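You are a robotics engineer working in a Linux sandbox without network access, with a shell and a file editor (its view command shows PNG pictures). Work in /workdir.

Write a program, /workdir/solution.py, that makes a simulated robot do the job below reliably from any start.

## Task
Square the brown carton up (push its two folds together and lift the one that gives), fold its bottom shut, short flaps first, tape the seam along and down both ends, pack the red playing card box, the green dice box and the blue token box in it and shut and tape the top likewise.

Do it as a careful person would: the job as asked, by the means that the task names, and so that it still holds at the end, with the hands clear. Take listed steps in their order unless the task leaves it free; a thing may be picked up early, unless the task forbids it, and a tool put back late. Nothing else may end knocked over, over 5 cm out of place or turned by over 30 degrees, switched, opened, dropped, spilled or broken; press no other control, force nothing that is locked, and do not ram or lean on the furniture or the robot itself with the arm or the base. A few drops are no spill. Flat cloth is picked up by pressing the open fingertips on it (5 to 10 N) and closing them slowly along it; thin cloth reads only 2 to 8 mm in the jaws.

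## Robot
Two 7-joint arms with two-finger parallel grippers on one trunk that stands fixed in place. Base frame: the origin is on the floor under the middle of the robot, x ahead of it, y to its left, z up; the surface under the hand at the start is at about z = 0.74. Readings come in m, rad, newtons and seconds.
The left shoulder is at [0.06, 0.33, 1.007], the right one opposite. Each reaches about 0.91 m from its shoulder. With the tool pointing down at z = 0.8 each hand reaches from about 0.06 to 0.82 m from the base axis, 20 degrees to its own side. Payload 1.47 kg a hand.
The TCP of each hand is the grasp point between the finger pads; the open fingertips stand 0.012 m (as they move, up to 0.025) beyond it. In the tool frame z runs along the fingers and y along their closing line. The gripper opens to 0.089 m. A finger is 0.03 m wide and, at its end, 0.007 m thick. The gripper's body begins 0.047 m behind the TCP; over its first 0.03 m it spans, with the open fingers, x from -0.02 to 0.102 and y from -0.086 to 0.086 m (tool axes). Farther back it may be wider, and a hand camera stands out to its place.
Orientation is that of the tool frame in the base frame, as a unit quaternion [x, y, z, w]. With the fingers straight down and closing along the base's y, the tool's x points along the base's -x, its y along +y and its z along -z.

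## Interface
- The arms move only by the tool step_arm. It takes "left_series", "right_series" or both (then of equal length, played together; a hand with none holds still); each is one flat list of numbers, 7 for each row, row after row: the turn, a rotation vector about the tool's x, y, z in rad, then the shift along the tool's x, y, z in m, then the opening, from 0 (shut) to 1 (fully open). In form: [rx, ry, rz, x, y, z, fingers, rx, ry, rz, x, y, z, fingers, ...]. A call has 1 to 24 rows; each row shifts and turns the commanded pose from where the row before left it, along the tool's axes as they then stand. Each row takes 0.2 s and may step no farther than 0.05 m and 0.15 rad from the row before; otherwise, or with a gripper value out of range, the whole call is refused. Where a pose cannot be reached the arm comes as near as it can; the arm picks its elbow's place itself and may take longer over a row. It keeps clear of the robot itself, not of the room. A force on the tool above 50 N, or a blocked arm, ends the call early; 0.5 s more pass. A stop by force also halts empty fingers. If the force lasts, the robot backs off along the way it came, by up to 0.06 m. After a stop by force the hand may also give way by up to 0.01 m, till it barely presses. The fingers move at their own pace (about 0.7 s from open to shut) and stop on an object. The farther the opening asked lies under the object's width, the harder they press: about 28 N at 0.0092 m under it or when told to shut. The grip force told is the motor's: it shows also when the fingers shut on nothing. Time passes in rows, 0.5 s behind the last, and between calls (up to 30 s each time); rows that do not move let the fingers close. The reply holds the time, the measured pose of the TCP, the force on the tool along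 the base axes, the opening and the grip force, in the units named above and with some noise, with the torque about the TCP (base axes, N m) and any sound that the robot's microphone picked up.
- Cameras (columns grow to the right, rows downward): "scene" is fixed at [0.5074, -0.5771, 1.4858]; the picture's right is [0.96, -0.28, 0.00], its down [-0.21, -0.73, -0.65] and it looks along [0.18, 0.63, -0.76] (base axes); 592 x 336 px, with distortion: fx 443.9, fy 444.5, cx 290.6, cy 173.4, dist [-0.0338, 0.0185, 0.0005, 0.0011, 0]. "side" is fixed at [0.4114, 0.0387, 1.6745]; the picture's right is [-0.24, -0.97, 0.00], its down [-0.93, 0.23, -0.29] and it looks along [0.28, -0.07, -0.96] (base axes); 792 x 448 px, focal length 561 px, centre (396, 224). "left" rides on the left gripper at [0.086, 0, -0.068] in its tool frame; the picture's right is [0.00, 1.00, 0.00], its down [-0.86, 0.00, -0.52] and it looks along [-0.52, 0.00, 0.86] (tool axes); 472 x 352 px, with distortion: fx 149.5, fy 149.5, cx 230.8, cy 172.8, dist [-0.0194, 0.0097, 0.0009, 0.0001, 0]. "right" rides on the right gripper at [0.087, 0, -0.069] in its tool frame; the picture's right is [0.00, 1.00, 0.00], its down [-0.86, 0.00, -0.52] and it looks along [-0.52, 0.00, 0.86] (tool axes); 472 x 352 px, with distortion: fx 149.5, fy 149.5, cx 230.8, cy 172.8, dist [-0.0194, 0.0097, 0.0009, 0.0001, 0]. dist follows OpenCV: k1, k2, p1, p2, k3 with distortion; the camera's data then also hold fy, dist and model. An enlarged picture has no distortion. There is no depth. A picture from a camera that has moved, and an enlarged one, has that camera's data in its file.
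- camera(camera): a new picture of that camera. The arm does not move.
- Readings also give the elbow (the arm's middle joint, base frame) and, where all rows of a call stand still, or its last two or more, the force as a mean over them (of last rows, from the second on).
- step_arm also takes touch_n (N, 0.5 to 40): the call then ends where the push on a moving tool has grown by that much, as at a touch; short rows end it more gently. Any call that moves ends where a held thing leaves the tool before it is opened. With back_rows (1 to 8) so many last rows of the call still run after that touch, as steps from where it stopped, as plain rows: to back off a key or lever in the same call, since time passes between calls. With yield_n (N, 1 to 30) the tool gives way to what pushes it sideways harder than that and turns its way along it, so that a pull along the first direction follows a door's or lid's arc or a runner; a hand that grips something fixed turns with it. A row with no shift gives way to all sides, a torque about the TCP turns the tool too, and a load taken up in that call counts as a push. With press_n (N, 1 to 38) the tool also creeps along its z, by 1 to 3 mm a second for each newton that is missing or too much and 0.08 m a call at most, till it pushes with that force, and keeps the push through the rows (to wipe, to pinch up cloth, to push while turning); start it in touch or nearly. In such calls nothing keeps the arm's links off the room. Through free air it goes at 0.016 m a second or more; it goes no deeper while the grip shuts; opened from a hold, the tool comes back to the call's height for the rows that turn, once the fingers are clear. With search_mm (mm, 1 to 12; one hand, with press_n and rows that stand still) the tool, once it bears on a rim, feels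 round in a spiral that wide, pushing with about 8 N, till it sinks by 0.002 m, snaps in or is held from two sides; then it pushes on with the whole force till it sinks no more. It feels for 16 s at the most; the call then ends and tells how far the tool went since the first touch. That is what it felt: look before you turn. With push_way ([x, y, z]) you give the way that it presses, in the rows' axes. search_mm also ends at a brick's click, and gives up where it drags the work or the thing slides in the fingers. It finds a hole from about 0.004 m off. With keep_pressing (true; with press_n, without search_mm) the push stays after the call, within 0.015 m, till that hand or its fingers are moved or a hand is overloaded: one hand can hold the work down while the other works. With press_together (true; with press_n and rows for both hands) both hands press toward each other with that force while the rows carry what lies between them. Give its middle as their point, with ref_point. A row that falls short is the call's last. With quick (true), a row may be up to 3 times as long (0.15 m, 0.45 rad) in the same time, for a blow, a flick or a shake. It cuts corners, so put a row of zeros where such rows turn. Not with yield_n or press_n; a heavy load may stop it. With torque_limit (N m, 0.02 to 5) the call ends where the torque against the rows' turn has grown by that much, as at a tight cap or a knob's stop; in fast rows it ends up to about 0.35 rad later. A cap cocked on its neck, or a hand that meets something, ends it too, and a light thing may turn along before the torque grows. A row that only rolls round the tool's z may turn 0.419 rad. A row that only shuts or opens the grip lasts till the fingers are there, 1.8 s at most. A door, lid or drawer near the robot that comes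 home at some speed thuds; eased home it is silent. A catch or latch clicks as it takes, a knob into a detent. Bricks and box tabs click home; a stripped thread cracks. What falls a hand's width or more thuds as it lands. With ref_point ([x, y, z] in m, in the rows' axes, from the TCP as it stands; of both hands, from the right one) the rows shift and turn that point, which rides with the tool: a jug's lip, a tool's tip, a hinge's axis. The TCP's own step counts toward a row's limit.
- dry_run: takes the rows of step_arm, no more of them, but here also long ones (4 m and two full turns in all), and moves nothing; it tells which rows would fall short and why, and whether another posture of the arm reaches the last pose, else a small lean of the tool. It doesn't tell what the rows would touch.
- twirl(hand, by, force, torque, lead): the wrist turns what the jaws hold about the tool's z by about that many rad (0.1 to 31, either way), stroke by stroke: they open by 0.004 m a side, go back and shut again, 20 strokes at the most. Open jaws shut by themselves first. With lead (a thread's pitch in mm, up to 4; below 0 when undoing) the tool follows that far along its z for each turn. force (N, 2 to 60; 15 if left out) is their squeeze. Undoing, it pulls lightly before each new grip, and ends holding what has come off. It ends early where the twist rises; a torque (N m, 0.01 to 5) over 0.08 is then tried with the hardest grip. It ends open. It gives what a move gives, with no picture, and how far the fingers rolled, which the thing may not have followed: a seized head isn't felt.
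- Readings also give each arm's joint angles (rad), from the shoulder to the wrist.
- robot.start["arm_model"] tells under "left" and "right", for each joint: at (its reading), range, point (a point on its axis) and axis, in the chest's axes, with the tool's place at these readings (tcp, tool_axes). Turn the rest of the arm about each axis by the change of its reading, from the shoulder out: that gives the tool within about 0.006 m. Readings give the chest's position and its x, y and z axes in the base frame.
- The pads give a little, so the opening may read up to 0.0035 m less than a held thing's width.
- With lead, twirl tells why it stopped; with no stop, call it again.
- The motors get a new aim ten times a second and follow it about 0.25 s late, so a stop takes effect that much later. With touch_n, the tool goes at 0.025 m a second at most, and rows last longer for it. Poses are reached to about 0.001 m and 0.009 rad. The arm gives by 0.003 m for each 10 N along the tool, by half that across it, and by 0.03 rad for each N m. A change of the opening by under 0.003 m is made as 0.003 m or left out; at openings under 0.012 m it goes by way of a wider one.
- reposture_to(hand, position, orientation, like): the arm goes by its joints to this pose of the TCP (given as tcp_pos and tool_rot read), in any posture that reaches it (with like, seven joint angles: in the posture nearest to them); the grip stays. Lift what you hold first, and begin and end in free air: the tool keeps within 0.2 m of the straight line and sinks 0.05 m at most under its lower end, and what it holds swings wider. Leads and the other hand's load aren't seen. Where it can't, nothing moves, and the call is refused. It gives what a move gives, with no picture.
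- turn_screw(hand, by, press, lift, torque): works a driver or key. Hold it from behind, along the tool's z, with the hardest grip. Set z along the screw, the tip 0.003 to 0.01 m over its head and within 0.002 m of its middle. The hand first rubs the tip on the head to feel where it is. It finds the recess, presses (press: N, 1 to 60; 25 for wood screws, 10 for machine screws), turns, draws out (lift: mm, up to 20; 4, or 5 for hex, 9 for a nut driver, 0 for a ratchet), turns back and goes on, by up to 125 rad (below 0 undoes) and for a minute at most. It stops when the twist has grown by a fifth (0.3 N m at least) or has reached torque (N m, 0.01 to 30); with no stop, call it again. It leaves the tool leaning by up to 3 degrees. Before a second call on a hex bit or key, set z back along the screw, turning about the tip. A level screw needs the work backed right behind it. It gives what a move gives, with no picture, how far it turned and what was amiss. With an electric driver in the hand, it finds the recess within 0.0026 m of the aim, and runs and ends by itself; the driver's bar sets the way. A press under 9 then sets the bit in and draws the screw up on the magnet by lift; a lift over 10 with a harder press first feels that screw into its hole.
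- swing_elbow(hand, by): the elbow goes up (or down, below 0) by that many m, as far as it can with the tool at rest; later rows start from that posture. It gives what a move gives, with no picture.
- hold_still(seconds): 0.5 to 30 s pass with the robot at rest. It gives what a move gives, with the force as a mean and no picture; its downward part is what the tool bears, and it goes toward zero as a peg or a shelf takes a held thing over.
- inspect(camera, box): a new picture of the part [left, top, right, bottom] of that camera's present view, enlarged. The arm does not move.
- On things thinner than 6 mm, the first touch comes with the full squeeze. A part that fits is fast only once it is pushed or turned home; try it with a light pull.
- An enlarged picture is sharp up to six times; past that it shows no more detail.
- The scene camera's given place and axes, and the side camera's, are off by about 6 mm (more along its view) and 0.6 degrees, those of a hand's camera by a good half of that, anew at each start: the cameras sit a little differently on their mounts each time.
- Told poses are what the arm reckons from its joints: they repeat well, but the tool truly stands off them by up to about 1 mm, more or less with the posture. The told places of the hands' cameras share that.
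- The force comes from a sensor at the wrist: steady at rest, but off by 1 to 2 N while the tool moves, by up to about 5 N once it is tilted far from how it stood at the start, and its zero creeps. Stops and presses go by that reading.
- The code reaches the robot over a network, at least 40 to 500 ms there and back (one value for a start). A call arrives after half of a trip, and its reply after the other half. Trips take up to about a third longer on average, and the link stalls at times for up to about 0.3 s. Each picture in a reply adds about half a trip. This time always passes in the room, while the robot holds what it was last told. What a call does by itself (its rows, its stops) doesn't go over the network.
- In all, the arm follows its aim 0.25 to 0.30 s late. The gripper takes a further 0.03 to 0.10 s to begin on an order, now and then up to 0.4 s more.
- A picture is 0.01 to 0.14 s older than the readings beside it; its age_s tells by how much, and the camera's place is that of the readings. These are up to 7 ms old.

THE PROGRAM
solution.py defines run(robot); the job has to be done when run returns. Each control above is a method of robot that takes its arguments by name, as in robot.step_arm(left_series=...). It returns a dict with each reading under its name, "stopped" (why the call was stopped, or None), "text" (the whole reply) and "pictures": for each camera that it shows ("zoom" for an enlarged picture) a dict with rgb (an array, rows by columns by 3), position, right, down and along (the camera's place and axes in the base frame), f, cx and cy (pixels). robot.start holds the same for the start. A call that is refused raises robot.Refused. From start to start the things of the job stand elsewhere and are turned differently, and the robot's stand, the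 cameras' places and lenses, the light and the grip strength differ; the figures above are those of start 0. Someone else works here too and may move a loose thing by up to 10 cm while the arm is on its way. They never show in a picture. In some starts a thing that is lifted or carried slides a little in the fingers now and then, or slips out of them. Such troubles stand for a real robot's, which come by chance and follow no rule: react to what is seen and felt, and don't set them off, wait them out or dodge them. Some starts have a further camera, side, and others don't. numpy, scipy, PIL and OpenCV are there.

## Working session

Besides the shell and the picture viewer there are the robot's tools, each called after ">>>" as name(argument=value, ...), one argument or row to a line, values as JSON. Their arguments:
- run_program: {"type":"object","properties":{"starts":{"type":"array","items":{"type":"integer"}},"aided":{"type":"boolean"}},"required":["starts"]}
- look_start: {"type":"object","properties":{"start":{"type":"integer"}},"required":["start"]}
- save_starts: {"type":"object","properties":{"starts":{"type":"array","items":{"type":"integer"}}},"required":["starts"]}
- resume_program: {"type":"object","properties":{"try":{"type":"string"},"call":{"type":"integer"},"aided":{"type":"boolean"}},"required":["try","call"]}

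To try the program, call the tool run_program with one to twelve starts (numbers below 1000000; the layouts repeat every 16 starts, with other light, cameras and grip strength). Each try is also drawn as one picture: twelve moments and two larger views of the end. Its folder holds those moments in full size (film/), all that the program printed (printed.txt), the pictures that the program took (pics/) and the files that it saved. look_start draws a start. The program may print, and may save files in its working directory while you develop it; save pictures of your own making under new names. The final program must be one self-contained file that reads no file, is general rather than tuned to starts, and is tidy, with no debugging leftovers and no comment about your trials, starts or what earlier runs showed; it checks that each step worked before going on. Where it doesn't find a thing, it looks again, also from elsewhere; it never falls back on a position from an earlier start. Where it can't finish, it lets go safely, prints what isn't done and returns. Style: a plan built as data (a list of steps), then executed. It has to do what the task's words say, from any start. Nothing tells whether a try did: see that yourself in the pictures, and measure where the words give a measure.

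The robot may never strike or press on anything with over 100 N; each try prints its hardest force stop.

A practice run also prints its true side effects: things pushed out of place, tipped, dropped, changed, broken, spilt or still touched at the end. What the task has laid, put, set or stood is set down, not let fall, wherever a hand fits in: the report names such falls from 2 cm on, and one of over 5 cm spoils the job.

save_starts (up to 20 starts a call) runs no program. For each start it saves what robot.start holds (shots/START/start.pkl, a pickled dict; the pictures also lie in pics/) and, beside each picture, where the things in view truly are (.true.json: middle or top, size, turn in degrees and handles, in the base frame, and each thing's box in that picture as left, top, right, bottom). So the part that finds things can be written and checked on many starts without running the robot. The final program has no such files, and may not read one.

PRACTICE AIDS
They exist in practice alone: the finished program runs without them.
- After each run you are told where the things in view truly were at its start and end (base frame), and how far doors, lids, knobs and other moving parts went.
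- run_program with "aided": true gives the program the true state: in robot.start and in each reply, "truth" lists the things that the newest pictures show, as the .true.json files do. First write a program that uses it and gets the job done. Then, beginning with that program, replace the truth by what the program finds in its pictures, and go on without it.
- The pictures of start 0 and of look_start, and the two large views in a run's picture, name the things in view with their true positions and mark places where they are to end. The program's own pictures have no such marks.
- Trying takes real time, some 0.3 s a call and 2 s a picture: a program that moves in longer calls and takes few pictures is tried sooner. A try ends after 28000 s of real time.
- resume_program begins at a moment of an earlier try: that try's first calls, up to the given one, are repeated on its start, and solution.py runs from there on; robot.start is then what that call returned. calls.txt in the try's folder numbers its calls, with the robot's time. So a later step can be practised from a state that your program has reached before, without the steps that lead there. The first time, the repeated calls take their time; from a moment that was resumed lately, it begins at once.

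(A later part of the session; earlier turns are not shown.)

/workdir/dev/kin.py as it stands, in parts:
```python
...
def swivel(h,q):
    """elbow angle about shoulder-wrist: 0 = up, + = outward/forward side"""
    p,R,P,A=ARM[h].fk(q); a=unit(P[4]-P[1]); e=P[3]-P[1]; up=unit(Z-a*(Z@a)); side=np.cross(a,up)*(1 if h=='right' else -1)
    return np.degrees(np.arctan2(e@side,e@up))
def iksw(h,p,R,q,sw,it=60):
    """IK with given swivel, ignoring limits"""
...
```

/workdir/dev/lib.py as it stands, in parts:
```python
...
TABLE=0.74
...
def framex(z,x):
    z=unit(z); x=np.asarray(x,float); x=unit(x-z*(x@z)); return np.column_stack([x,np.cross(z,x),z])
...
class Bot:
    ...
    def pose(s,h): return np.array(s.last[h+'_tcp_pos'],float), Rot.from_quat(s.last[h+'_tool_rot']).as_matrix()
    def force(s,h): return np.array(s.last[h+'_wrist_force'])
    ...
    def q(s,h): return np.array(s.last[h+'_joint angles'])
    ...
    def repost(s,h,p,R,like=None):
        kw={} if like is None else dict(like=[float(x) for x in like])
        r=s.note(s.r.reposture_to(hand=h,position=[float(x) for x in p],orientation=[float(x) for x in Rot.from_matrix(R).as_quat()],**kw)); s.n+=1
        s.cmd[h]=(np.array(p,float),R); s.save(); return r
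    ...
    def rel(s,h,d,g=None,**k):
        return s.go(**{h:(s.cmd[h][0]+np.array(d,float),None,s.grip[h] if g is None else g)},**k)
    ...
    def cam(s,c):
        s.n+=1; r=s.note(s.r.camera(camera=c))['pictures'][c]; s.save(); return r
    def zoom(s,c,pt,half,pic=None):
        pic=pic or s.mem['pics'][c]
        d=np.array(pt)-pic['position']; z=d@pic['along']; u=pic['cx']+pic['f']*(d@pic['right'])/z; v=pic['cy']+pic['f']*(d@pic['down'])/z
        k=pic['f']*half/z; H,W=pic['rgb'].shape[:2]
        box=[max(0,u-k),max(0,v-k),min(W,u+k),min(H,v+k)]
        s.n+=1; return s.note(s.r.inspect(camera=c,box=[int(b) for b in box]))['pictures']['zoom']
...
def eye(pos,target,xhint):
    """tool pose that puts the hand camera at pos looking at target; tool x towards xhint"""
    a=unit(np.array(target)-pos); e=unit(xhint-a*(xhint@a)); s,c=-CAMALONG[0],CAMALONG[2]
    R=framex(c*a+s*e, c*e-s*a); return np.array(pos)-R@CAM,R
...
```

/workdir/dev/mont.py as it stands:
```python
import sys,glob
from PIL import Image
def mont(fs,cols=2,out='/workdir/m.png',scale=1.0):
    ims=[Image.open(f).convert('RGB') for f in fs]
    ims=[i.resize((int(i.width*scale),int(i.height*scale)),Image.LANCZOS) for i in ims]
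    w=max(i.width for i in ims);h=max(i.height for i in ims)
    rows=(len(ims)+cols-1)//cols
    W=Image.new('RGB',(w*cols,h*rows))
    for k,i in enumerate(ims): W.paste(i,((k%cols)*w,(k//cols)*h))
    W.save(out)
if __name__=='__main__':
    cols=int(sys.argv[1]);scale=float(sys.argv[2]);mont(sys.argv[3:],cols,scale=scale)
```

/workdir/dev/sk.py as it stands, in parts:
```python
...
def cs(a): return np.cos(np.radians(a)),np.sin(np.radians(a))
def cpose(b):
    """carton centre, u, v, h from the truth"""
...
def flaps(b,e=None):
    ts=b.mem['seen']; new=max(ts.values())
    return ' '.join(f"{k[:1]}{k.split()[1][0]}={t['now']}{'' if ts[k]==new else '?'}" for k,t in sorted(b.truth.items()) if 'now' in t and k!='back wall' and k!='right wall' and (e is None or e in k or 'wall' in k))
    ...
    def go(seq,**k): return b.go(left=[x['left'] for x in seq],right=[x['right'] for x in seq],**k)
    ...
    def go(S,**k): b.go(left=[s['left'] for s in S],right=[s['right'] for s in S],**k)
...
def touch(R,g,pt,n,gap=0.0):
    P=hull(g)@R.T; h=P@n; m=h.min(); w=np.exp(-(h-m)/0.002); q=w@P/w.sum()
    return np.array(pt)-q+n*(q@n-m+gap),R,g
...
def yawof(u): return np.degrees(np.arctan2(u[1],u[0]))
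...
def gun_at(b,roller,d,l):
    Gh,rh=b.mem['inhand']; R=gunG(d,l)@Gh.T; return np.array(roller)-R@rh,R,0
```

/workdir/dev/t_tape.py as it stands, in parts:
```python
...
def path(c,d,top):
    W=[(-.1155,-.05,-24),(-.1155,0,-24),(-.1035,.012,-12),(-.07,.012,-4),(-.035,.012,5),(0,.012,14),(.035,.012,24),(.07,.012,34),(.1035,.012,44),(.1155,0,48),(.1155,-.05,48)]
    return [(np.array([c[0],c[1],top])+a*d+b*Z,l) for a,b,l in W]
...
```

>>> resume_program(
  try="031_start9",
  call=81,
  aided=true,
)

```text
start 9: the program crashed; ended at 231 s after 31 calls; force stops 0; side effects: prize tape gun is still touched; picture: runs/035_start9/film.png
truly, at the start (base frame, m): brown carton middle [0.554, -0.09, 0.742], turned -97.0 degrees; red playing card box middle [0.437, 0.085, 0.75], turned 177.0 degrees; brown carton inside top [0.515, -0.085, 0.813], turned -97.0 degrees; green dice box middle [0.586, 0.078, 0.758], turned -167.0 degrees; blue token box middle [0.704, 0.138, 0.756], turned 75.0 degrees; brown carton back wall middle [0.536, -0.229, 0.751], turned to 178.0 degrees (shut 90.0, open 0.0); brown carton back bottom flap middle [0.455, -0.219, 0.751], turned to 0.0 degrees (shut 90.0, open 0.0); brown carton back top flap middle [0.616, -0.24, 0.751], turned to 0.0 degrees (shut 90.0, open 0.0); brown carton right top flap middle [0.609, -0.269, 0.744], turned to -0.0 degrees (shut 90.0, open 0.0); brown carton left wall middle [0.558, -0.06, 0.748], turned to 2.0 degrees (shut 90.0, open 0.0); brown carton front bottom flap middle [0.473, -0.08, 0.742], turned to 0.0 degrees (shut 90.0, open 0.0); brown carton front top flap middle [0.635, -0.101, 0.742], turned to 0.0 degrees (shut 90.0, open 0.0); brown carton left bottom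 flap middle [0.481, -0.05, 0.748], turned to 0.0 degrees (shut 90.0, open 0.0); brown carton left top flap middle [0.635, -0.07, 0.748], turned to 0.0 degrees (shut 90.0, open 0.0); red tape gun middle [0.72, -0.455, 0.769], turned -10.0 degrees; valve spool middle [0.561, -0.615, 0.764], turned -87.0 degrees
truly, at the end (base frame, m): brown carton middle [0.45, -0.192, 0.856], turned -64.0 degrees; red playing card box middle [0.437, 0.085, 0.75], turned 177.0 degrees; brown carton inside top [0.514, -0.161, 0.896], turned -64.0 degrees; green dice box middle [0.586, 0.078, 0.758], turned -167.0 degrees; blue token box middle [0.704, 0.138, 0.756], turned 75.0 degrees; red tape gun middle [0.59, -0.315, 1.149], turned -69.0 degrees; brown carton left bottom flap middle [0.486, -0.101, 0.898], turned to 90.0 degrees (shut 90.0, open 0.0); brown carton left wall middle [0.47, -0.069, 0.856], turned to 90.1 degrees (shut 90.0, open 0.0); brown carton back bottom flap middle [0.547, -0.145, 0.902], turned to 90.3 degrees (shut 90.0, open 0.0); brown carton front bottom flap middle [0.482, -0.177, 0.902], turned to 90.3 degrees (shut 90.0, open 0.0); brown carton left top flap middle [0.47, -0.069, 0.779], turned to -0.0 degrees (shut 90.0, open 0.0); brown carton back wall middle [0.579, -0.129, 0.856], turned to 89.9 degrees (shut 90.0, open 0.0); brown carton right bottom flap middle [0.543, -0.22, 0.898], turned to 90.0 degrees (shut 90.0, open 0.0); brown carton front top flap middle [0.451, -0.192, 0.775], turned to 1.3 degrees (shut 90.0, open 0.0); brown carton back top flap middle [0.579, -0.129, 0.775], turned to 0.6 degrees (shut 90.0, open 0.0); brown carton right wall middle [0.559, -0.252, 0.856], turned to 90.1 degrees (shut 90.0, open 0.0)
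truly, parts that move: brown carton back wall turns from 90 (shut) to 0 (open) degrees: 178 at the start, 89.9 to 178 on the way, 89.9 at the end; brown carton back bottom flap turns from 90 (shut) to 0 (open) degrees: 0 at the start, 0 to 90.3 on the way, 90.3 at the end; brown carton back top flap turns from 90 (shut) to 0 (open) degrees: 0 at the start, 0 to 0.6 on the way, 0.6 at the end; brown carton right top flap turns from 90 (shut) to 0 (open) degrees: -0 at the start, -0 to -0 on the way, -0 at the end; brown carton left wall turns from 90 (shut) to 0 (open) degrees: 2 at the start, 2 to 90.1 on the way, 90.1 at the end; brown carton front bottom flap turns from 90 (shut) to 0 (open) degrees: 0 at the start, 0 to 90.3 on the way, 90.3 at the end; brown carton front top flap turns from 90 (shut) to 0 (open) degrees: 0 at the start, 0 to 1.3 on the way, 1.3 at the end; brown carton left bottom flap turns from 90 (shut) to 0 (open) degrees: 0 at the start, 0 to 90 on the way, 90 at the end
 [ -0.9   0.4  -0.  -63.5] [ 1.5 -0.  -0.3  2.  -1.1  1.2 -2.2] sw 1
94 (0.114, 0, 45) roller [114.1  -0.3  -0.1] F [1.1 0.7 0.1] box [ -0.9   0.4  -0.  -63.5] [ 1.5 -0.  -0.3  2.1 -1.1  1.2 -2.2] sw 0
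95 (0.1145, -0.015, 45) roller [114.5  -1.2 -14.3] F [ 1.4  0.4 -0.3] box [ -2.    0.4  -0.  -63.6] [ 1.5 -0.  -0.3  2.1 -1.1  1.2 -2.2] sw 0
96 (0.1145, -0.03, 45) roller [114.9  -1.  -29.5] F [ 1.   0.6 -0.2] box [ -2.2   0.5  -0.  -63.7] [ 1.5  0.  -0.3  2.1 -1.1  1.2 -2.2] sw -0
97 (0.1145, -0.05, 45) roller [113.9  -0.1 -49.4] F [1.2 0.8 0.1] box [ -2.2   0.6  -0.  -63.7] [ 1.5  0.  -0.3  2.1 -1.1  1.2 -2.1] sw -1
99 (0.1145, -0.05, 40) roller [114.4   0.1 -49.3] F [ 1.   0.5 -0.3] box [ -3.1   0.6  -0.  -63.6] [ 1.4 -0.  -0.3  2.2 -1.1  1.1 -2.1] sw 1
100 (0.1145, -0.05, 35) roller [114.2  -1.  -48.9] F [ 1.1  0.2 -0.3] box [ -6.2   0.8  -0.  -64. ] [ 1.4 -0.1 -0.3  2.2 -1.1  1.  -2.1] sw 2
101 (0.1145, -0.055, 30) roller [114.6  -0.4 -54.4] F [ 1.2  0.1 -0.2] box [ -8.    0.6  -0.  -64. ] [ 1.4 -0.2 -0.4  2.3 -1.1  1.  -2.1] sw 5
102 (0.1145, -0.06, 25) roller [114.9  -0.9 -59.3] F [ 1.   0.3 -0.2] box [-17.    0.5  -0.  -64. ] [ 1.4 -0.3 -0.4  2.3 -1.1  0.9 -2.1] sw 7
104 away roller [150.1  -0.4 -49. ] F [ 0.4  0.  -0.4] box [-17.    0.5  -0.  -64. ] [ 1.4 -0.2 -0.4  2.2 -1.   0.9 -2.1] sw 5
106 up roller [160.   -0.2  51. ] F [ 0.7  0.1 -0.3] box [-17.    0.5   0.  -64. ] [ 1.5 -0.2 -0.3  2.  -0.9  1.1 -2.3] sw 6
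    TEXT 107 heard: snap
Traceback (most recent call last):
  File "solution.py", line 26, in run
    b.repost('left',*eye(np.array([0.5,0.15,1.25]),np.array([-0.1,0,1.15]),Z)); b.cam('left')
    ~~~~~~~~^^^^^^^^^^^^^^^^^^^^^^^^^^^^^^^^^^^^^^^^^^^^^^^^^^^^^^^^^^^^^^^^^^
  File "/workdir/dev/lib.py", line 89, in repost
    r=s.note(s.r.reposture_to(hand=h,position=[float(x) for x in p],orientation=[float(x) for x in Rot.from_matrix(R).as_quat()],**kw)); s.n+=1
             ~~~~~~~~~~~~~~~~^^^^^^^^^^^^^^^^^^^^^^^^^^^^^^^^^^^^^^^^^^^^^^^^^^^^^^^^^^^^^^^^^^^^^^^^^^^^^^^^^^^^^^^^^^^^^^^^^^^^^^^^^
Refused: it found no way there; nothing moved
```

```bash
cd /workdir; head -22 runs/035_start9/printed.txt | cut -c1-200; sed -n '81,200p' runs/035_start9/calls.txt | tr '\n' ';'; python dev/mont.py 3 1.0 $(ls runs/035_start9/pics/*.png | tail -6)
```

```text
   inhand tau 49.2 C [ 0.0321 -0.0172  0.0452] H [-0.0291 -0.0001 -0.0256] grip [-0.0551 -0.0172  0.0053]
[ 1.4111 -0.9018 -1.056   2.11   -0.933   0.8862 -2.9966] 1.0328608383335765e-07
82 repost [0.608, -0.269, 1.105] 33 [[0.561, -0.345, 1.138]] [ 0.7  0.9 -3.9] [-0.37, 0.24, -0.06] 23.7 0.0221 [ 1.4 -0.9 -1.1  2.1 -1.   0.9 -0.5]
83 repost [0.599, -0.332, 1.079] 90 [[0.588, -0.31, 1.171]] [ 0.7  1.  -4.1] [-0.03, 0.13, -0.08] 23.8 0.0221 [ 1.4 -0.9 -1.1  2.1 -0.9  0.9 -3. ]
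   inhand tau 49.2 C [ 0.0321 -0.0175  0.0447] H [-0.0291 -0.0002 -0.0261] grip [-0.0549 -0.0175  0.0049]
86 wall roller [-115.2    0.2  -49.7] F [-3.5 -0.1  0.1] box [ -0.9   0.4  -0.  -63.5] [ 1.3 -0.8 -1.1  2.4 -1.1  0.6 -2.8] sw 49
    TEXT 87 heard: rip, rip
87 edge roller [-49.   -1.2  12.3] F [-0.6  0.2  6.6] box [ -0.9   0.4  -0.  -63.5] [ 1.4 -0.8 -0.9  2.3 -0.9  0.8 -2.7] sw 47
    TEXT 89 heard: rip, rip, rip, rip
90 (0.02, 0.0105, 20) roller [20.  -1.2 11.8] F [ 0.6 -0.2  7.5] box [ -0.9   0.4  -0.  -63.5] [ 1.4 -0.6 -0.6  2.3 -1.1  0.9 -2.4] sw 24
    TEXT 91 heard: rip, rip
91 (0.06, 0.0105, 35) roller [60.  -0.  11.4] F [ 0.9 -0.2  4.2] box [ -0.9   0.4  -0.  -63.5] [ 1.4 -0.3 -0.4  2.2 -1.1  1.1 -2.3] sw 8
    TEXT 92 heard: rip, rip
92 (0.1, 0.0105, 45) roller [100.8   0.2  10.8] F [2.4 0.7 3.8] box [ -0.9   0.4  -0.  -63.5] [ 1.5 -0.1 -0.3  2.1 -1.1  1.2 -2.3] sw 1
93 (0.11, 0.008, 45) roller [111.6  -0.3   6.4] F [ 1.1  0.5 -0.1] box [ -0.9   0.4  -0.  -63.5] [ 1.5 -0.  -0.3  2.  -1.1  1.2 -2.2] sw 1
94 (0.114, 0, 45) roller [114.1  -0.3  -0.1] F [1.1 0.7 0.1] box [ -0.9   0.4  -0.  -63.5] [ 1.5 -0.  -0.3  2.1 -1.1  1.2 -2.2] sw 0
95 (0.1145, -0.015, 45) roller [114.5  -1.2 -14.3] F [ 1.4  0.4 -0.3] box [ -2.    0.4  -0.  -63.6] [ 1.5 -0.  -0.3  2.1 -1.1  1.2 -2.2] sw 0
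96 (0.1145, -0.03, 45) roller [114.9  -1.  -29.5] F [ 1.   0.6 -0.2] box [ -2.2   0.5  -0.  -63.7] [ 1.5  0.  -0.3  2.1 -1.1  1.2 -2.2] sw -0
97 (0.1145, -0.05, 45) roller [113.9  -0.1 -49.4] F [1.2 0.8 0.1] box [ -2.2   0.6  -0.  -63.7] [ 1.5  0.  -0.3  2.1 -1.1  1.2 -2.1] sw -1
99 (0.1145, -0.05, 40) roller [114.4   0.1 -49.3] F [ 1.   0.5 -0.3] box [ -3.1   0.6  -0.  -63.6] [ 1.4 -0.  -0.3  2.2 -1.1  1.1 -2.1] sw 1
100 (0.1145, -0.05, 35) roller [114.2  -1.  -48.9] F [ 1.1  0.2 -0.3] box [ -6.2   0.8  -0.  -64. ] [ 1.4 -0.1 -0.3  2.2 -1.1  1.  -2.1] sw 2
101 (0.1145, -0.055, 30) roller [114.6  -0.4 -54.4] F [ 1.2  0.1 -0.2] box [ -8.    0.6  -0.  -64. ] [ 1.4 -0.2 -0.4  2.3 -1.1  1.  -2.1] sw 5
81 166.9 s camera;82 169.6 s reposture_to;83 173.3 s reposture_to;84 175.0 s step_arm;85 176.3 s step_arm;86 178.1 s step_arm;87 183.1 s step_arm;88 186.6 s step_arm;89 192.2 s step_arm;90 193.4 s step_arm;91 199.1 s step_arm;92 203.2 s step_arm;93 204.9 s step_arm;94 206.4 s step_arm;95 208.2 s step_arm;96 209.9 s step_arm;97 211.8 s step_arm;98 211.9 s camera;99 213.9 s step_arm;100 215.8 s step_arm;101 217.7 s step_arm;102 219.5 s step_arm;103 219.7 s camera;104 222.4 s step_arm;105 222.6 s camera;106 224.9 s step_arm;107 227.6 s step_arm;108 227.7 s camera;109 230.6 s step_arm;110 230.7 s camera;111 230.9 s inspect;
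```

View /workdir/m.png

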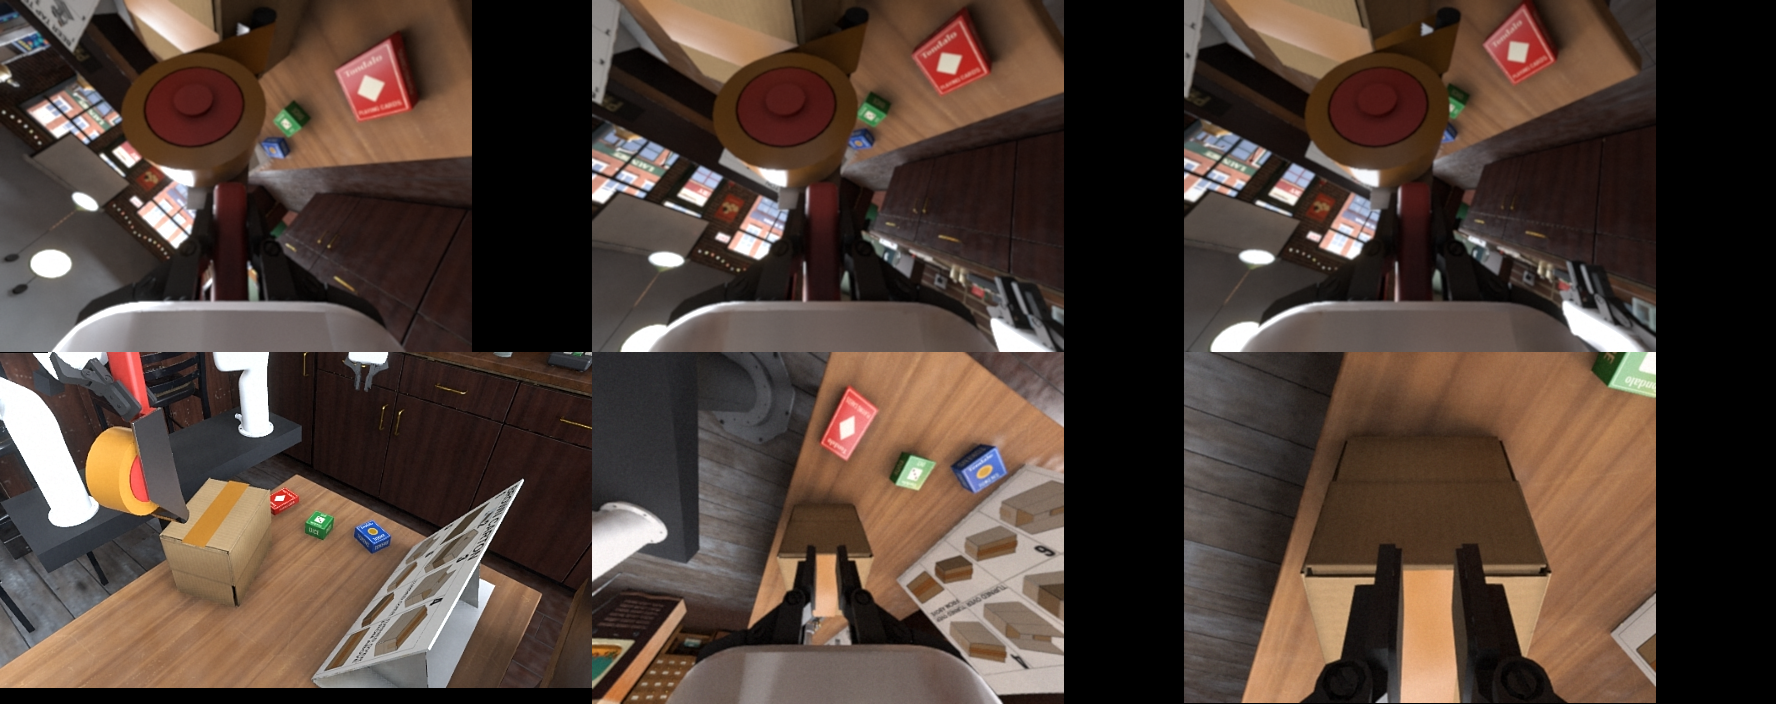

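```bash
cd /workdir
cat > solution.py <<'E'
import sys,time; sys.path.insert(0,'/workdir/dev')
from sk import *
from kin import *
def run(robot):
    b=Bot(robot); c,u=b.mem['c']; top=TABLE+0.116+0.04725; d=-u; b.holding=True; w=np.cross(Z,d)
    P=lambda s,z,l:gun_at(b,np.array([c[0],c[1],top+z])+s*d,d,l)
    p,R,_=P(-0.13,-0.06,5); q,e=iksw('right',p,R,b.q('right'),85); print(q,e); b.repost('right',p,R,q); b.go(right=(p,R),hold=2)
    F0=b.force('right'); b.mem['F0']=F0
    def log(tag):
        p,R=b.pose('right'); r=p+R@b.mem['inhand'][1]-[c[0],c[1],top]; F=b.force('right')-F0; cc,uu,_,_=cpose(b)
        print(b.n,tag,'roller',np.round([1e3*r@d,1e3*r@w,1e3*r[2]],1),'F',np.round([F@d,F@w,F[2]],1),'box',np.round([1e3*(cc-c)@d,1e3*(cc-c)@w,yawof(uu)],1),np.round(b.q('right')[6],1),'sw %.0f'%swivel('right',b.q('right')))
        if b.short: raise SystemExit
    for l in (5,-5,-15):
        b.go(right=[P(-.125,-.06,l),P(-.106,-.06,l)],step=0.005,hold=2); log(('wall',l))
        r=b.go(right=P(-.106,-.035,l),step=0.005,hold=2); log('rolled')
        if 'rip' in r['text'].split('heard')[-1] and 'heard' in r['text']: break
        b.go(right=P(-.125,-.035,l),step=0.01)
    b.go(right=[P(*x) for x in((-.107,-.01,l),(-.110,0,l),(-.108,.007,l),(-.1,.0105,l),(-.05,.0105,5))],step=0.007,hold=1); log('edge')
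    b.cam('scene'); b.zoom('scene',c+0.1*u+0.03*Z,0.12)
    Rl=framex(-cs(35)[0]*(cs(35)[0]*d-cs(35)[1]*w)-cs(35)[1]*Z,Z); at=lambda z:touch(Rl,0,np.array([c[0],c[1],top+z])+0.075*d-0.054*w,Z)
    b.holding=False; b.go(left=[(b.cmd['left'][0]+0.03*Z+0.01*d,None)]); ql,e=iksw('left',*at(0.04)[:2],b.q('left'),35); print(ql,e); b.repost('left',*at(0.04)[:2],ql); b.go(left=at(0.006),hold=3); L0=b.force('left')
    b.go(left=at(-0.005),step=0.003,hold=3); print('left',b.force('left')-L0); b.holding=True; b.mem['L0']=L0
    for s,z,l in ((-.03,.0115,10),(-.01,.012,10),(.01,.0125,10),(.03,.013,10),(.05,.01,20),(.1,.009,45)):
        b.go(right=P(s,z,l),step=0.005,turn=0.06,hold=2); log((s,z,l))
    for s,z,l in ((.108,.006,47),(.111,0,47),(.110,-.015,47),(.110,-.03,47),(.110,-.05,47),(.110,-.05,42),(.110,-.05,37),(.110,-.05,32),(.110,-.06,32)):
        b.go(right=P(s,z,l),step=0.005,turn=0.06,hold=2); log((s,z,l))
        if z==-.05 and l==47: b.cam('right'); b.cam('scene')
    b.go(right=P(.15,-.06,32),step=0.005,hold=2); log('away'); b.cam('right'); b.go(right=P(.16,.05,25),step=0.02,hold=2); log('up')
    b.go(right=P(-.15,.1,10)); b.holding=False; b.rel('left',0.05*Z); b.cam('scene'); b.go(left=eye(c+0.25*d+0.2*Z,c+0.1*d,d)); b.cam('left')
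    b.go(left=eye(np.array([0.45,0.15,1.2]),np.array([0.2,0.05,0.9]),-X)); b.cam('left')
E
```

```text
(no output)
```

>>> resume_program(
  try="035_start9",
  call=85,
  aided=true,
)

```text
start 9: the program ran to its end; ended at 245 s after 39 calls; force stops 0; side effects: prize tape gun is still touched; picture: runs/036_start9/film.png
truly, at the start (base frame, m): brown carton middle [0.554, -0.09, 0.742], turned -97.0 degrees; red playing card box middle [0.437, 0.085, 0.75], turned 177.0 degrees; brown carton inside top [0.515, -0.085, 0.813], turned -97.0 degrees; green dice box middle [0.586, 0.078, 0.758], turned -167.0 degrees; blue token box middle [0.704, 0.138, 0.756], turned 75.0 degrees; brown carton back wall middle [0.536, -0.229, 0.751], turned to 178.0 degrees (shut 90.0, open 0.0); brown carton back bottom flap middle [0.455, -0.219, 0.751], turned to 0.0 degrees (shut 90.0, open 0.0); brown carton back top flap middle [0.616, -0.24, 0.751], turned to 0.0 degrees (shut 90.0, open 0.0); brown carton right top flap middle [0.609, -0.269, 0.744], turned to -0.0 degrees (shut 90.0, open 0.0); brown carton left wall middle [0.558, -0.06, 0.748], turned to 2.0 degrees (shut 90.0, open 0.0); brown carton front bottom flap middle [0.473, -0.08, 0.742], turned to 0.0 degrees (shut 90.0, open 0.0); brown carton front top flap middle [0.635, -0.101, 0.742], turned to 0.0 degrees (shut 90.0, open 0.0); brown carton left bottom flap middle [0.481, -0.05, 0.748], turned to 0.0 degrees (shut 90.0, open 0.0); brown carton left top flap middle [0.635, -0.07, 0.748], turned to 0.0 degrees (shut 90.0, open 0.0); red tape gun middle [0.72, -0.455, 0.769], turned -10.0 degrees; valve spool middle [0.561, -0.615, 0.764], turned -87.0 degrees
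truly, at the end (base frame, m): brown carton middle [0.438, -0.228, 0.856], turned -22.0 degrees; red playing card box middle [0.437, 0.085, 0.75], turned 177.0 degrees; brown carton inside top [0.464, -0.162, 0.896], turned -22.0 degrees; green dice box middle [0.586, 0.078, 0.758], turned -167.0 degrees; blue token box middle [0.704, 0.138, 0.756], turned 75.0 degrees; red tape gun middle [0.591, -0.299, 1.15], turned -77.0 degrees; brown carton back bottom flap middle [0.477, -0.128, 0.902], turned to 90.3 degrees (shut 90.0, open 0.0); brown carton back wall middle [0.491, -0.095, 0.856], turned to 89.9 degrees (shut 90.0, open 0.0); brown carton left bottom flap middle [0.403, -0.137, 0.898], turned to 90.0 degrees (shut 90.0, open 0.0); brown carton right bottom flap middle [0.526, -0.186, 0.898], turned to 90.0 degrees (shut 90.0, open 0.0); brown carton front bottom flap middle [0.451, -0.195, 0.902], turned to 90.3 degrees (shut 90.0, open 0.0); brown carton left wall middle [0.37, -0.124, 0.856], turned to 90.1 degrees (shut 90.0, open 0.0); brown carton back top flap middle [0.491, -0.094, 0.775], turned to -0.8 degrees (shut 90.0, open 0.0); brown carton right wall middle [0.559, -0.199, 0.856], turned to 90.1 degrees (shut 90.0, open 0.0); brown carton right top flap middle [0.559, -0.199, 0.779], turned to -0.0 degrees (shut 90.0, open 0.0); brown carton front top flap middle [0.439, -0.225, 0.775], turned to 5.2 degrees (shut 90.0, open 0.0)
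truly, parts that move: brown carton back wall turns from 90 (shut) to 0 (open) degrees: 178 at the start, 89.9 to 178 on the way, 89.9 at the end; brown carton back bottom flap turns from 90 (shut) to 0 (open) degrees: 0 at the start, 0 to 90.3 on the way, 90.3 at the end; brown carton back top flap turns from 90 (shut) to 0 (open) degrees: 0 at the start, -0.8 to 1.1 on the way, -0.8 at the end; brown carton right top flap turns from 90 (shut) to 0 (open) degrees: -0 at the start, -0 to -0 on the way, -0 at the end; brown carton left wall turns from 90 (shut) to 0 (open) degrees: 2 at the start, 2 to 90.1 on the way, 90.1 at the end; brown carton front bottom flap turns from 90 (shut) to 0 (open) degrees: 0 at the start, 0 to 90.4 on the way, 90.3 at the end; brown carton front top flap turns from 90 (shut) to 0 (open) degrees: 0 at the start, 0 to 5.2 on the way, 5.2 at the end; brown carton left bottom flap turns from 90 (shut) to 0 (open) degrees: 0 at the start, 0 to 90.1 on the way, 90 at the end
3  1.1251 -2.6749] 8.600734930930074e-05
88 ('wall', 5) roller [-113.9    0.1  -59.5] F [-4.1 -0.1  0.3] box [ -0.9   0.4 -63.5] -2.6 sw 78
    TEXT 89 heard: rip
89 rolled roller [-113.7   -0.3  -35. ] F [-4.3  0.1 -0.2] box [ -0.9   0.4 -63.5] -2.6 sw 77
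    TEXT 90 heard: rip, rip
90 edge roller [-49.7  -0.7  12.1] F [-0.3 -0.4  3.5] box [ -0.9   0.4 -63.5] -2.6 sw 74
[-0.6021  0.6368  1.2155  1.9482  0.5163  0.6838  4.6274] 1.1316564127088541e-05
left [0.  0.  0.1]
97 (-0.03, 0.0115, 10) roller [-30.5  -0.7  13.8] F [-0.2  0.1  7. ] box [ 13.   34.3 -25. ] -2.5 sw 66
98 (-0.01, 0.012, 10) roller [-10.1  -1.1  13.9] F [-0.3 -0.2  4.5] box [ 13.   34.3 -25. ] -2.4 sw 64
99 (0.01, 0.0125, 10) roller [10.2 -0.7 13.9] F [ 0.5 -0.   4.1] box [ 13.   34.3 -25. ] -2.4 sw 62
100 (0.03, 0.013, 10) roller [29.9 -0.3 14.3] F [ 0.4 -0.2  1.6] box [ 13.   34.3 -25. ] -2.4 sw 59
101 (0.05, 0.01, 20) roller [48.1 -1.2 14. ] F [-0.1 -0.4  6.8] box [ 13.   34.3 -25. ] -2.3 sw 42
    TEXT 103 heard: snap
103 (0.1, 0.009, 45) roller [98.2  0.7 10.5] F [0.2 2.2 3.8] box [ 11.3  36.4 -24.9] -2.2 sw 4
104 (0.108, 0.006, 47) roller [99.   0.7 10.3] F [-4.   2.4  4.5] box [ 11.2  36.6 -24.9] -2.2 sw -1
105 (0.111, 0, 47) roller [99.7 -0.2  8.8] F [-4.5  2.5  9.2] box [ 11.   36.8 -24.9] -2.2 sw -2
106 (0.11, -0.015, 47) roller [111.3   1.3 -15.6] F [1.9 2.3 0.1] box [  5.7  44.3 -22.6] -2.2 sw -1
107 (0.11, -0.03, 47) roller [110.5  -0.9 -30.6] F [1.  0.9 0.3] box [  5.7  44.3 -22.6] -2.2 sw -3
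108 (0.11, -0.05, 47) roller [110.2  -1.  -50.1] F [1.6 1.1 0.2] box [  5.7  44.3 -22.6] -2.1 sw -4
111 (0.11, -0.05, 42) roller [109.9  -0.4 -50.1] F [1.6 1.1 0.1] box [  5.7  44.3 -22.6] -2.1 sw 1
112 (0.11, -0.05, 37) roller [109.6  -0.9 -50. ] F [ 0.4  1.8 -0.8] box [  5.7  44.3 -22.6] -2.1 sw 9
113 (0.11, -0.05, 32) roller [109.7  -0.2 -50. ] F [ 1.7  1.  -0.2] box [  5.7  44.3 -22.6] -2.1 sw 15
114 (0.11, -0.06, 32) roller [109.1  -0.1 -58.9] F [1.  1.6 1. ] box [  4.   45.9 -21.7] -2.1 sw 14
115 away roller [148.8  -0.2 -59.3] F [ 1.   0.2 -0.4] box [  3.9  45.9 -21.6] -2.1 sw 7
117 up roller [158.8  -0.7  50.2] F [ 1.   0.1 -0.3] box [  3.9  45.9 -21.6] -2.2 sw 21
    TEXT 121 left hand out of reach, approached as far as the arm can: row 6 (row 6: joint 6 at its end (1 is at the shoulder); short by 0.003 m and 0.122 rad)
    TEXT 123 left hand out of reach, approached as far as the arm can: row 1 (row 1: joint 6 at its end (1 is at the shoulder); short by 0.019 m and 0.105 rad)
```

```bash
cd /workdir; sed -n '86,100p' runs/036_start9/calls.txt | tr '\n' ';'; python dev/mont.py 3 1.0 $(ls runs/036_start9/pics/*zoom.png | tail -1) $(ls runs/036_start9/pics/*left.png | tail -2)
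```

```text
86 177.6 s reposture_to;87 178.9 s step_arm;88 181.0 s step_arm;89 183.1 s step_arm;90 187.6 s step_arm;91 187.7 s camera;92 187.9 s inspect;93 189.0 s step_arm;94 192.4 s reposture_to;95 193.9 s step_arm;96 196.0 s step_arm;97 198.7 s step_arm;98 200.7 s step_arm;99 202.8 s step_arm;100 204.9 s step_arm;
```

View /workdir/m.png

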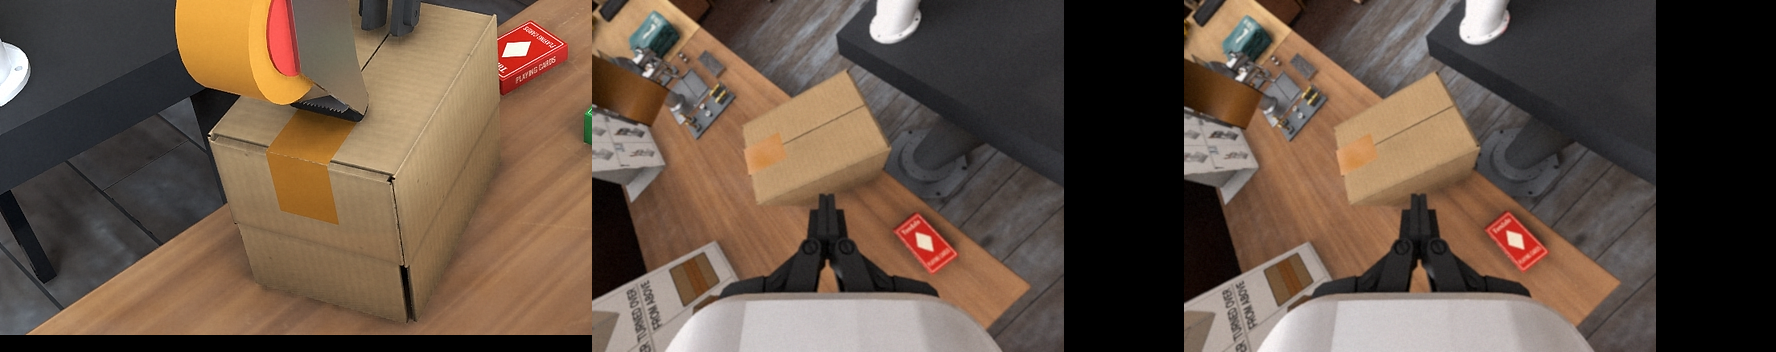

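```bash
cd /workdir
python - <<'E'
s=open('solution.py').read()
a=s.index("    p,R,_=P(-0.13"); b_=s.index("    def log")
s=s[:a]+"    F0=b.mem['F0']\n"+s[b_:]
a=s.index("    for l in (5,-5"); b_=s.index("    Rl=framex")
s=s[:a]+s[b_:]
a=s.index("    b.holding=False; b.go(left=[(b.cmd"); b_=s.index("    b.go(left=at(-0.005)")
s=s[:a]+"""    b.holding=False; b.go(left=[(b.cmd['left'][0]+0.03*Z+0.01*d,None),(b.cmd['left'][0]+0.1*Z+0.17*d-0.08*w,None,0)])
    p1=at(0.1)[0]+0.1*d-0.05*w; ql,e=iksw('left',p1,Rl,[-0.6,0.6,1.2,1.9,0.5,0.7,-1.6],35); print(ql,e); b.repost('left',p1,Rl,ql); b.go(left=[at(0.04),at(0.006)],hold=3); L0=b.force('left'); log('left near')
"""+s[b_:]
s=s.replace("""    b.go(left=eye(np.array([0.45,0.15,1.2]),np.array([0.2,0.05,0.9]),-X)); b.cam('left')
""","")
s=s.replace("b.go(left=eye(c+0.25*d+0.2*Z,c+0.1*d,d)); b.cam('left')","b.go(left=eye(c+0.25*d+0.2*Z,c+0.1*d,Z)); b.cam('left')")
open('solution.py','w').write(s)
E
cat solution.py
```

```text
import sys,time; sys.path.insert(0,'/workdir/dev')
from sk import *
from kin import *
def run(robot):
    b=Bot(robot); c,u=b.mem['c']; top=TABLE+0.116+0.04725; d=-u; b.holding=True; w=np.cross(Z,d)
    P=lambda s,z,l:gun_at(b,np.array([c[0],c[1],top+z])+s*d,d,l)
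    F0=b.mem['F0']
    def log(tag):
        p,R=b.pose('right'); r=p+R@b.mem['inhand'][1]-[c[0],c[1],top]; F=b.force('right')-F0; cc,uu,_,_=cpose(b)
        print(b.n,tag,'roller',np.round([1e3*r@d,1e3*r@w,1e3*r[2]],1),'F',np.round([F@d,F@w,F[2]],1),'box',np.round([1e3*(cc-c)@d,1e3*(cc-c)@w,yawof(uu)],1),np.round(b.q('right')[6],1),'sw %.0f'%swivel('right',b.q('right')))
        if b.short: raise SystemExit
    Rl=framex(-cs(35)[0]*(cs(35)[0]*d-cs(35)[1]*w)-cs(35)[1]*Z,Z); at=lambda z:touch(Rl,0,np.array([c[0],c[1],top+z])+0.075*d-0.054*w,Z)
    b.holding=False; b.go(left=[(b.cmd['left'][0]+0.03*Z+0.01*d,None),(b.cmd['left'][0]+0.1*Z+0.17*d-0.08*w,None,0)])
    p1=at(0.1)[0]+0.1*d-0.05*w; ql,e=iksw('left',p1,Rl,[-0.6,0.6,1.2,1.9,0.5,0.7,-1.6],35); print(ql,e); b.repost('left',p1,Rl,ql); b.go(left=[at(0.04),at(0.006)],hold=3); L0=b.force('left'); log('left near')
    b.go(left=at(-0.005),step=0.003,hold=3); print('left',b.force('left')-L0); b.holding=True; b.mem['L0']=L0
    for s,z,l in ((-.03,.0115,10),(-.01,.012,10),(.01,.0125,10),(.03,.013,10),(.05,.01,20),(.1,.009,45)):
        b.go(right=P(s,z,l),step=0.005,turn=0.06,hold=2); log((s,z,l))
    for s,z,l in ((.108,.006,47),(.111,0,47),(.110,-.015,47),(.110,-.03,47),(.110,-.05,47),(.110,-.05,42),(.110,-.05,37),(.110,-.05,32),(.110,-.06,32)):
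        b.go(right=P(s,z,l),step=0.005,turn=0.06,hold=2); log((s,z,l))
        if z==-.05 and l==47: b.cam('right'); b.cam('scene')
    b.go(right=P(.15,-.06,32),step=0.005,hold=2); log('away'); b.cam('right'); b.go(right=P(.16,.05,25),step=0.02,hold=2); log('up')
    b.go(right=P(-.15,.1,10)); b.holding=False; b.rel('left',0.05*Z); b.cam('scene'); b.go(left=eye(c+0.25*d+0.2*Z,c+0.1*d,Z)); b.cam('left')
```

>>> resume_program(
  try="036_start9",
  call=91,
  aided=true,
)

```text
start 9: the program ran to its end; ended at 249 s after 30 calls; force stops 0; side effects: prize tape gun is still touched; picture: runs/037_start9/film.png
truly, at the start (base frame, m): brown carton middle [0.554, -0.09, 0.742], turned -97.0 degrees; red playing card box middle [0.437, 0.085, 0.75], turned 177.0 degrees; brown carton inside top [0.515, -0.085, 0.813], turned -97.0 degrees; green dice box middle [0.586, 0.078, 0.758], turned -167.0 degrees; blue token box middle [0.704, 0.138, 0.756], turned 75.0 degrees; brown carton back wall middle [0.536, -0.229, 0.751], turned to 178.0 degrees (shut 90.0, open 0.0); brown carton back bottom flap middle [0.455, -0.219, 0.751], turned to 0.0 degrees (shut 90.0, open 0.0); brown carton back top flap middle [0.616, -0.24, 0.751], turned to 0.0 degrees (shut 90.0, open 0.0); brown carton right top flap middle [0.609, -0.269, 0.744], turned to -0.0 degrees (shut 90.0, open 0.0); brown carton left wall middle [0.558, -0.06, 0.748], turned to 2.0 degrees (shut 90.0, open 0.0); brown carton front bottom flap middle [0.473, -0.08, 0.742], turned to 0.0 degrees (shut 90.0, open 0.0); brown carton front top flap middle [0.635, -0.101, 0.742], turned to 0.0 degrees (shut 90.0, open 0.0); brown carton left bottom flap middle [0.481, -0.05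, 0.748], turned to 0.0 degrees (shut 90.0, open 0.0); brown carton left top flap middle [0.635, -0.07, 0.748], turned to 0.0 degrees (shut 90.0, open 0.0); red tape gun middle [0.72, -0.455, 0.769], turned -10.0 degrees; valve spool middle [0.561, -0.615, 0.764], turned -87.0 degrees
truly, at the end (base frame, m): brown carton middle [0.445, -0.179, 0.856], turned -63.0 degrees; red playing card box middle [0.437, 0.085, 0.75], turned 177.0 degrees; brown carton inside top [0.509, -0.147, 0.896], turned -63.0 degrees; green dice box middle [0.586, 0.078, 0.758], turned -167.0 degrees; blue token box middle [0.704, 0.138, 0.756], turned 75.0 degrees; red tape gun middle [0.585, -0.303, 1.151], turned -66.0 degrees; brown carton left wall middle [0.463, -0.056, 0.856], turned to 90.1 degrees (shut 90.0, open 0.0); brown carton left bottom flap middle [0.479, -0.088, 0.898], turned to 90.0 degrees (shut 90.0, open 0.0); brown carton left top flap middle [0.463, -0.056, 0.779], turned to -0.0 degrees (shut 90.0, open 0.0); brown carton back bottom flap middle [0.541, -0.13, 0.902], turned to 90.3 degrees (shut 90.0, open 0.0); brown carton front bottom flap middle [0.476, -0.163, 0.902], turned to 90.2 degrees (shut 90.0, open 0.0); brown carton back wall middle [0.573, -0.114, 0.856], turned to 89.9 degrees (shut 90.0, open 0.0); brown carton back top flap middle [0.572, -0.114, 0.775], turned to 0.7 degrees (shut 90.0, open 0.0); brown carton right bottom flap middle [0.538, -0.206, 0.898], turned to 90.0 degrees (shut 90.0, open 0.0); brown carton right wall middle [0.555, -0.238, 0.856], turned to 90.1 degrees (shut 90.0, open 0.0); brown carton right top flap middle [0.555, -0.238, 0.779], turned to -0.0 degrees (shut 90.0, open 0.0)
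truly, parts that move: brown carton back wall turns from 90 (shut) to 0 (open) degrees: 178 at the start, 89.9 to 178 on the way, 89.9 at the end; brown carton back bottom flap turns from 90 (shut) to 0 (open) degrees: 0 at the start, 0 to 90.3 on the way, 90.3 at the end; brown carton back top flap turns from 90 (shut) to 0 (open) degrees: 0 at the start, 0 to 0.9 on the way, 0.7 at the end; brown carton right top flap turns from 90 (shut) to 0 (open) degrees: -0 at the start, -0 to -0 on the way, -0 at the end; brown carton left wall turns from 90 (shut) to 0 (open) degrees: 2 at the start, 2 to 90.1 on the way, 90.1 at the end; brown carton front bottom flap turns from 90 (shut) to 0 (open) degrees: 0 at the start, 0 to 90.3 on the way, 90.2 at the end; brown carton front top flap turns from 90 (shut) to 0 (open) degrees: 0 at the start, 0 to 0 on the way, 0 at the end; brown carton left bottom flap turns from 90 (shut) to 0 (open) degrees: 0 at the start, 0 to 90 on the way, 90 at the end
[-1.0654  0.5656  1.4636  1.9805  0.4715  0.9536 -1.6561] 5.1275962289894916e-05
94 left near roller [-49.5  -0.8  12.4] F [ 0.  -0.1  4.1] box [ -0.9   0.4 -63.5] -2.6 sw 74
left [-2.3  3.6  9.7]
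    TEXT 96 heard: rip
96 (-0.03, 0.0115, 10) roller [-29.2  -1.2  12.2] F [ 0.5 -0.3  0.5] box [ -0.9   0.4 -63.5] -2.5 sw 67
97 (-0.01, 0.012, 10) roller [-9.3 -0.8 13.1] F [ 0.4 -0.1 -0.1] box [ -0.9   0.4 -63.5] -2.4 sw 64
98 (0.01, 0.0125, 10) roller [10.6 -1.  13.1] F [ 0.4 -0.2 -0.3] box [ -0.9   0.4 -63.5] -2.4 sw 62
99 (0.03, 0.013, 10) roller [30.2 -1.7 14.2] F [ 0.3 -0.1 -0.1] box [ -0.9   0.4 -63.5] -2.3 sw 59
    TEXT 100 heard: snap, rip
100 (0.05, 0.01, 20) roller [48.9 -1.  11.9] F [ 0.2 -0.2  5. ] box [ -0.9   0.4 -63.5] -2.3 sw 43
    TEXT 101 heard: rip, rip, rip
102 (0.1, 0.009, 45) roller [100.3  -0.8  10.5] F [2.1 0.6 3.4] box [ -1.1   0.  -63.6] -2.2 sw 5
103 (0.108, 0.006, 47) roller [106.7  -0.4   6.9] F [1.6 0.2 0. ] box [ -1.1   0.  -63.6] -2.2 sw 0
104 (0.111, 0, 47) roller [113.2  -0.9   0.8] F [3.8 0.3 2.3] box [ -1.1   0.  -63.6] -2.2 sw -0
105 (0.11, -0.015, 47) roller [113.   -0.6 -15.9] F [4.2 0.5 0.3] box [ -1.6  -0.  -63.4] -2.2 sw -1
106 (0.11, -0.03, 47) roller [112.7  -1.  -31. ] F [4.3 0.4 0.4] box [ -1.6  -0.  -63.4] -2.2 sw -3
107 (0.11, -0.05, 47) roller [112.7  -1.3 -50.1] F [3.9 0.3 0.1] box [ -1.6  -0.  -63.4] -2.1 sw -4
    TEXT 110 heard: snap
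110 (0.11, -0.05, 42) roller [112.9  -1.2 -51.2] F [ 4.5  0.1 -0.6] box [ -2.3  -0.  -63.5] -2.1 sw 1
111 (0.11, -0.05, 37) roller [114.4  -0.8 -50.1] F [5.5 0.4 0.9] box [ -2.5  -0.1 -63.3] -2.1 sw 9
112 (0.11, -0.05, 32) roller [116.7  -1.  -50.5] F [6.5 0.1 1.3] box [ -2.7  -0.1 -63.3] -2.1 sw 16
113 (0.11, -0.06, 32) roller [119.   -2.2 -56.7] F [9.  0.2 6.1] box [ -2.8  -0.1 -63.4] -2.1 sw 15
114 away roller [149.8  -0.4 -59.4] F [ 1.1  0.1 -0.3] box [ -2.7  -0.1 -63.3] -2.1 sw 7
116 up roller [158.8  -1.3  50.5] F [ 0.9 -0.2 -0.3] box [ -2.7  -0.1 -63.3] -2.2 sw 21
```

```bash
cd /workdir; sed -n '92,125p' runs/037_start9/calls.txt | tr '\n' ';'; python dev/mont.py 3 1.0 $(ls runs/037_start9/pics/*.png | tail -5)
```

```text
92 190.5 s step_arm;93 197.1 s reposture_to;94 199.4 s step_arm;95 201.4 s step_arm;96 204.1 s step_arm;97 206.2 s step_arm;98 208.3 s step_arm;99 210.4 s step_arm;100 213.7 s step_arm;101 219.2 s step_arm;102 220.9 s step_arm;103 222.8 s step_arm;104 224.2 s step_arm;105 226.1 s step_arm;106 227.8 s step_arm;107 229.6 s step_arm;108 229.8 s camera;109 230.0 s camera;110 231.9 s step_arm;111 233.8 s step_arm;112 235.7 s step_arm;113 237.2 s step_arm;114 239.8 s step_arm;115 240.0 s camera;116 242.3 s step_arm;117 245.0 s step_arm;118 246.1 s step_arm;119 246.2 s camera;120 248.8 s step_arm;121 248.9 s camera;
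```

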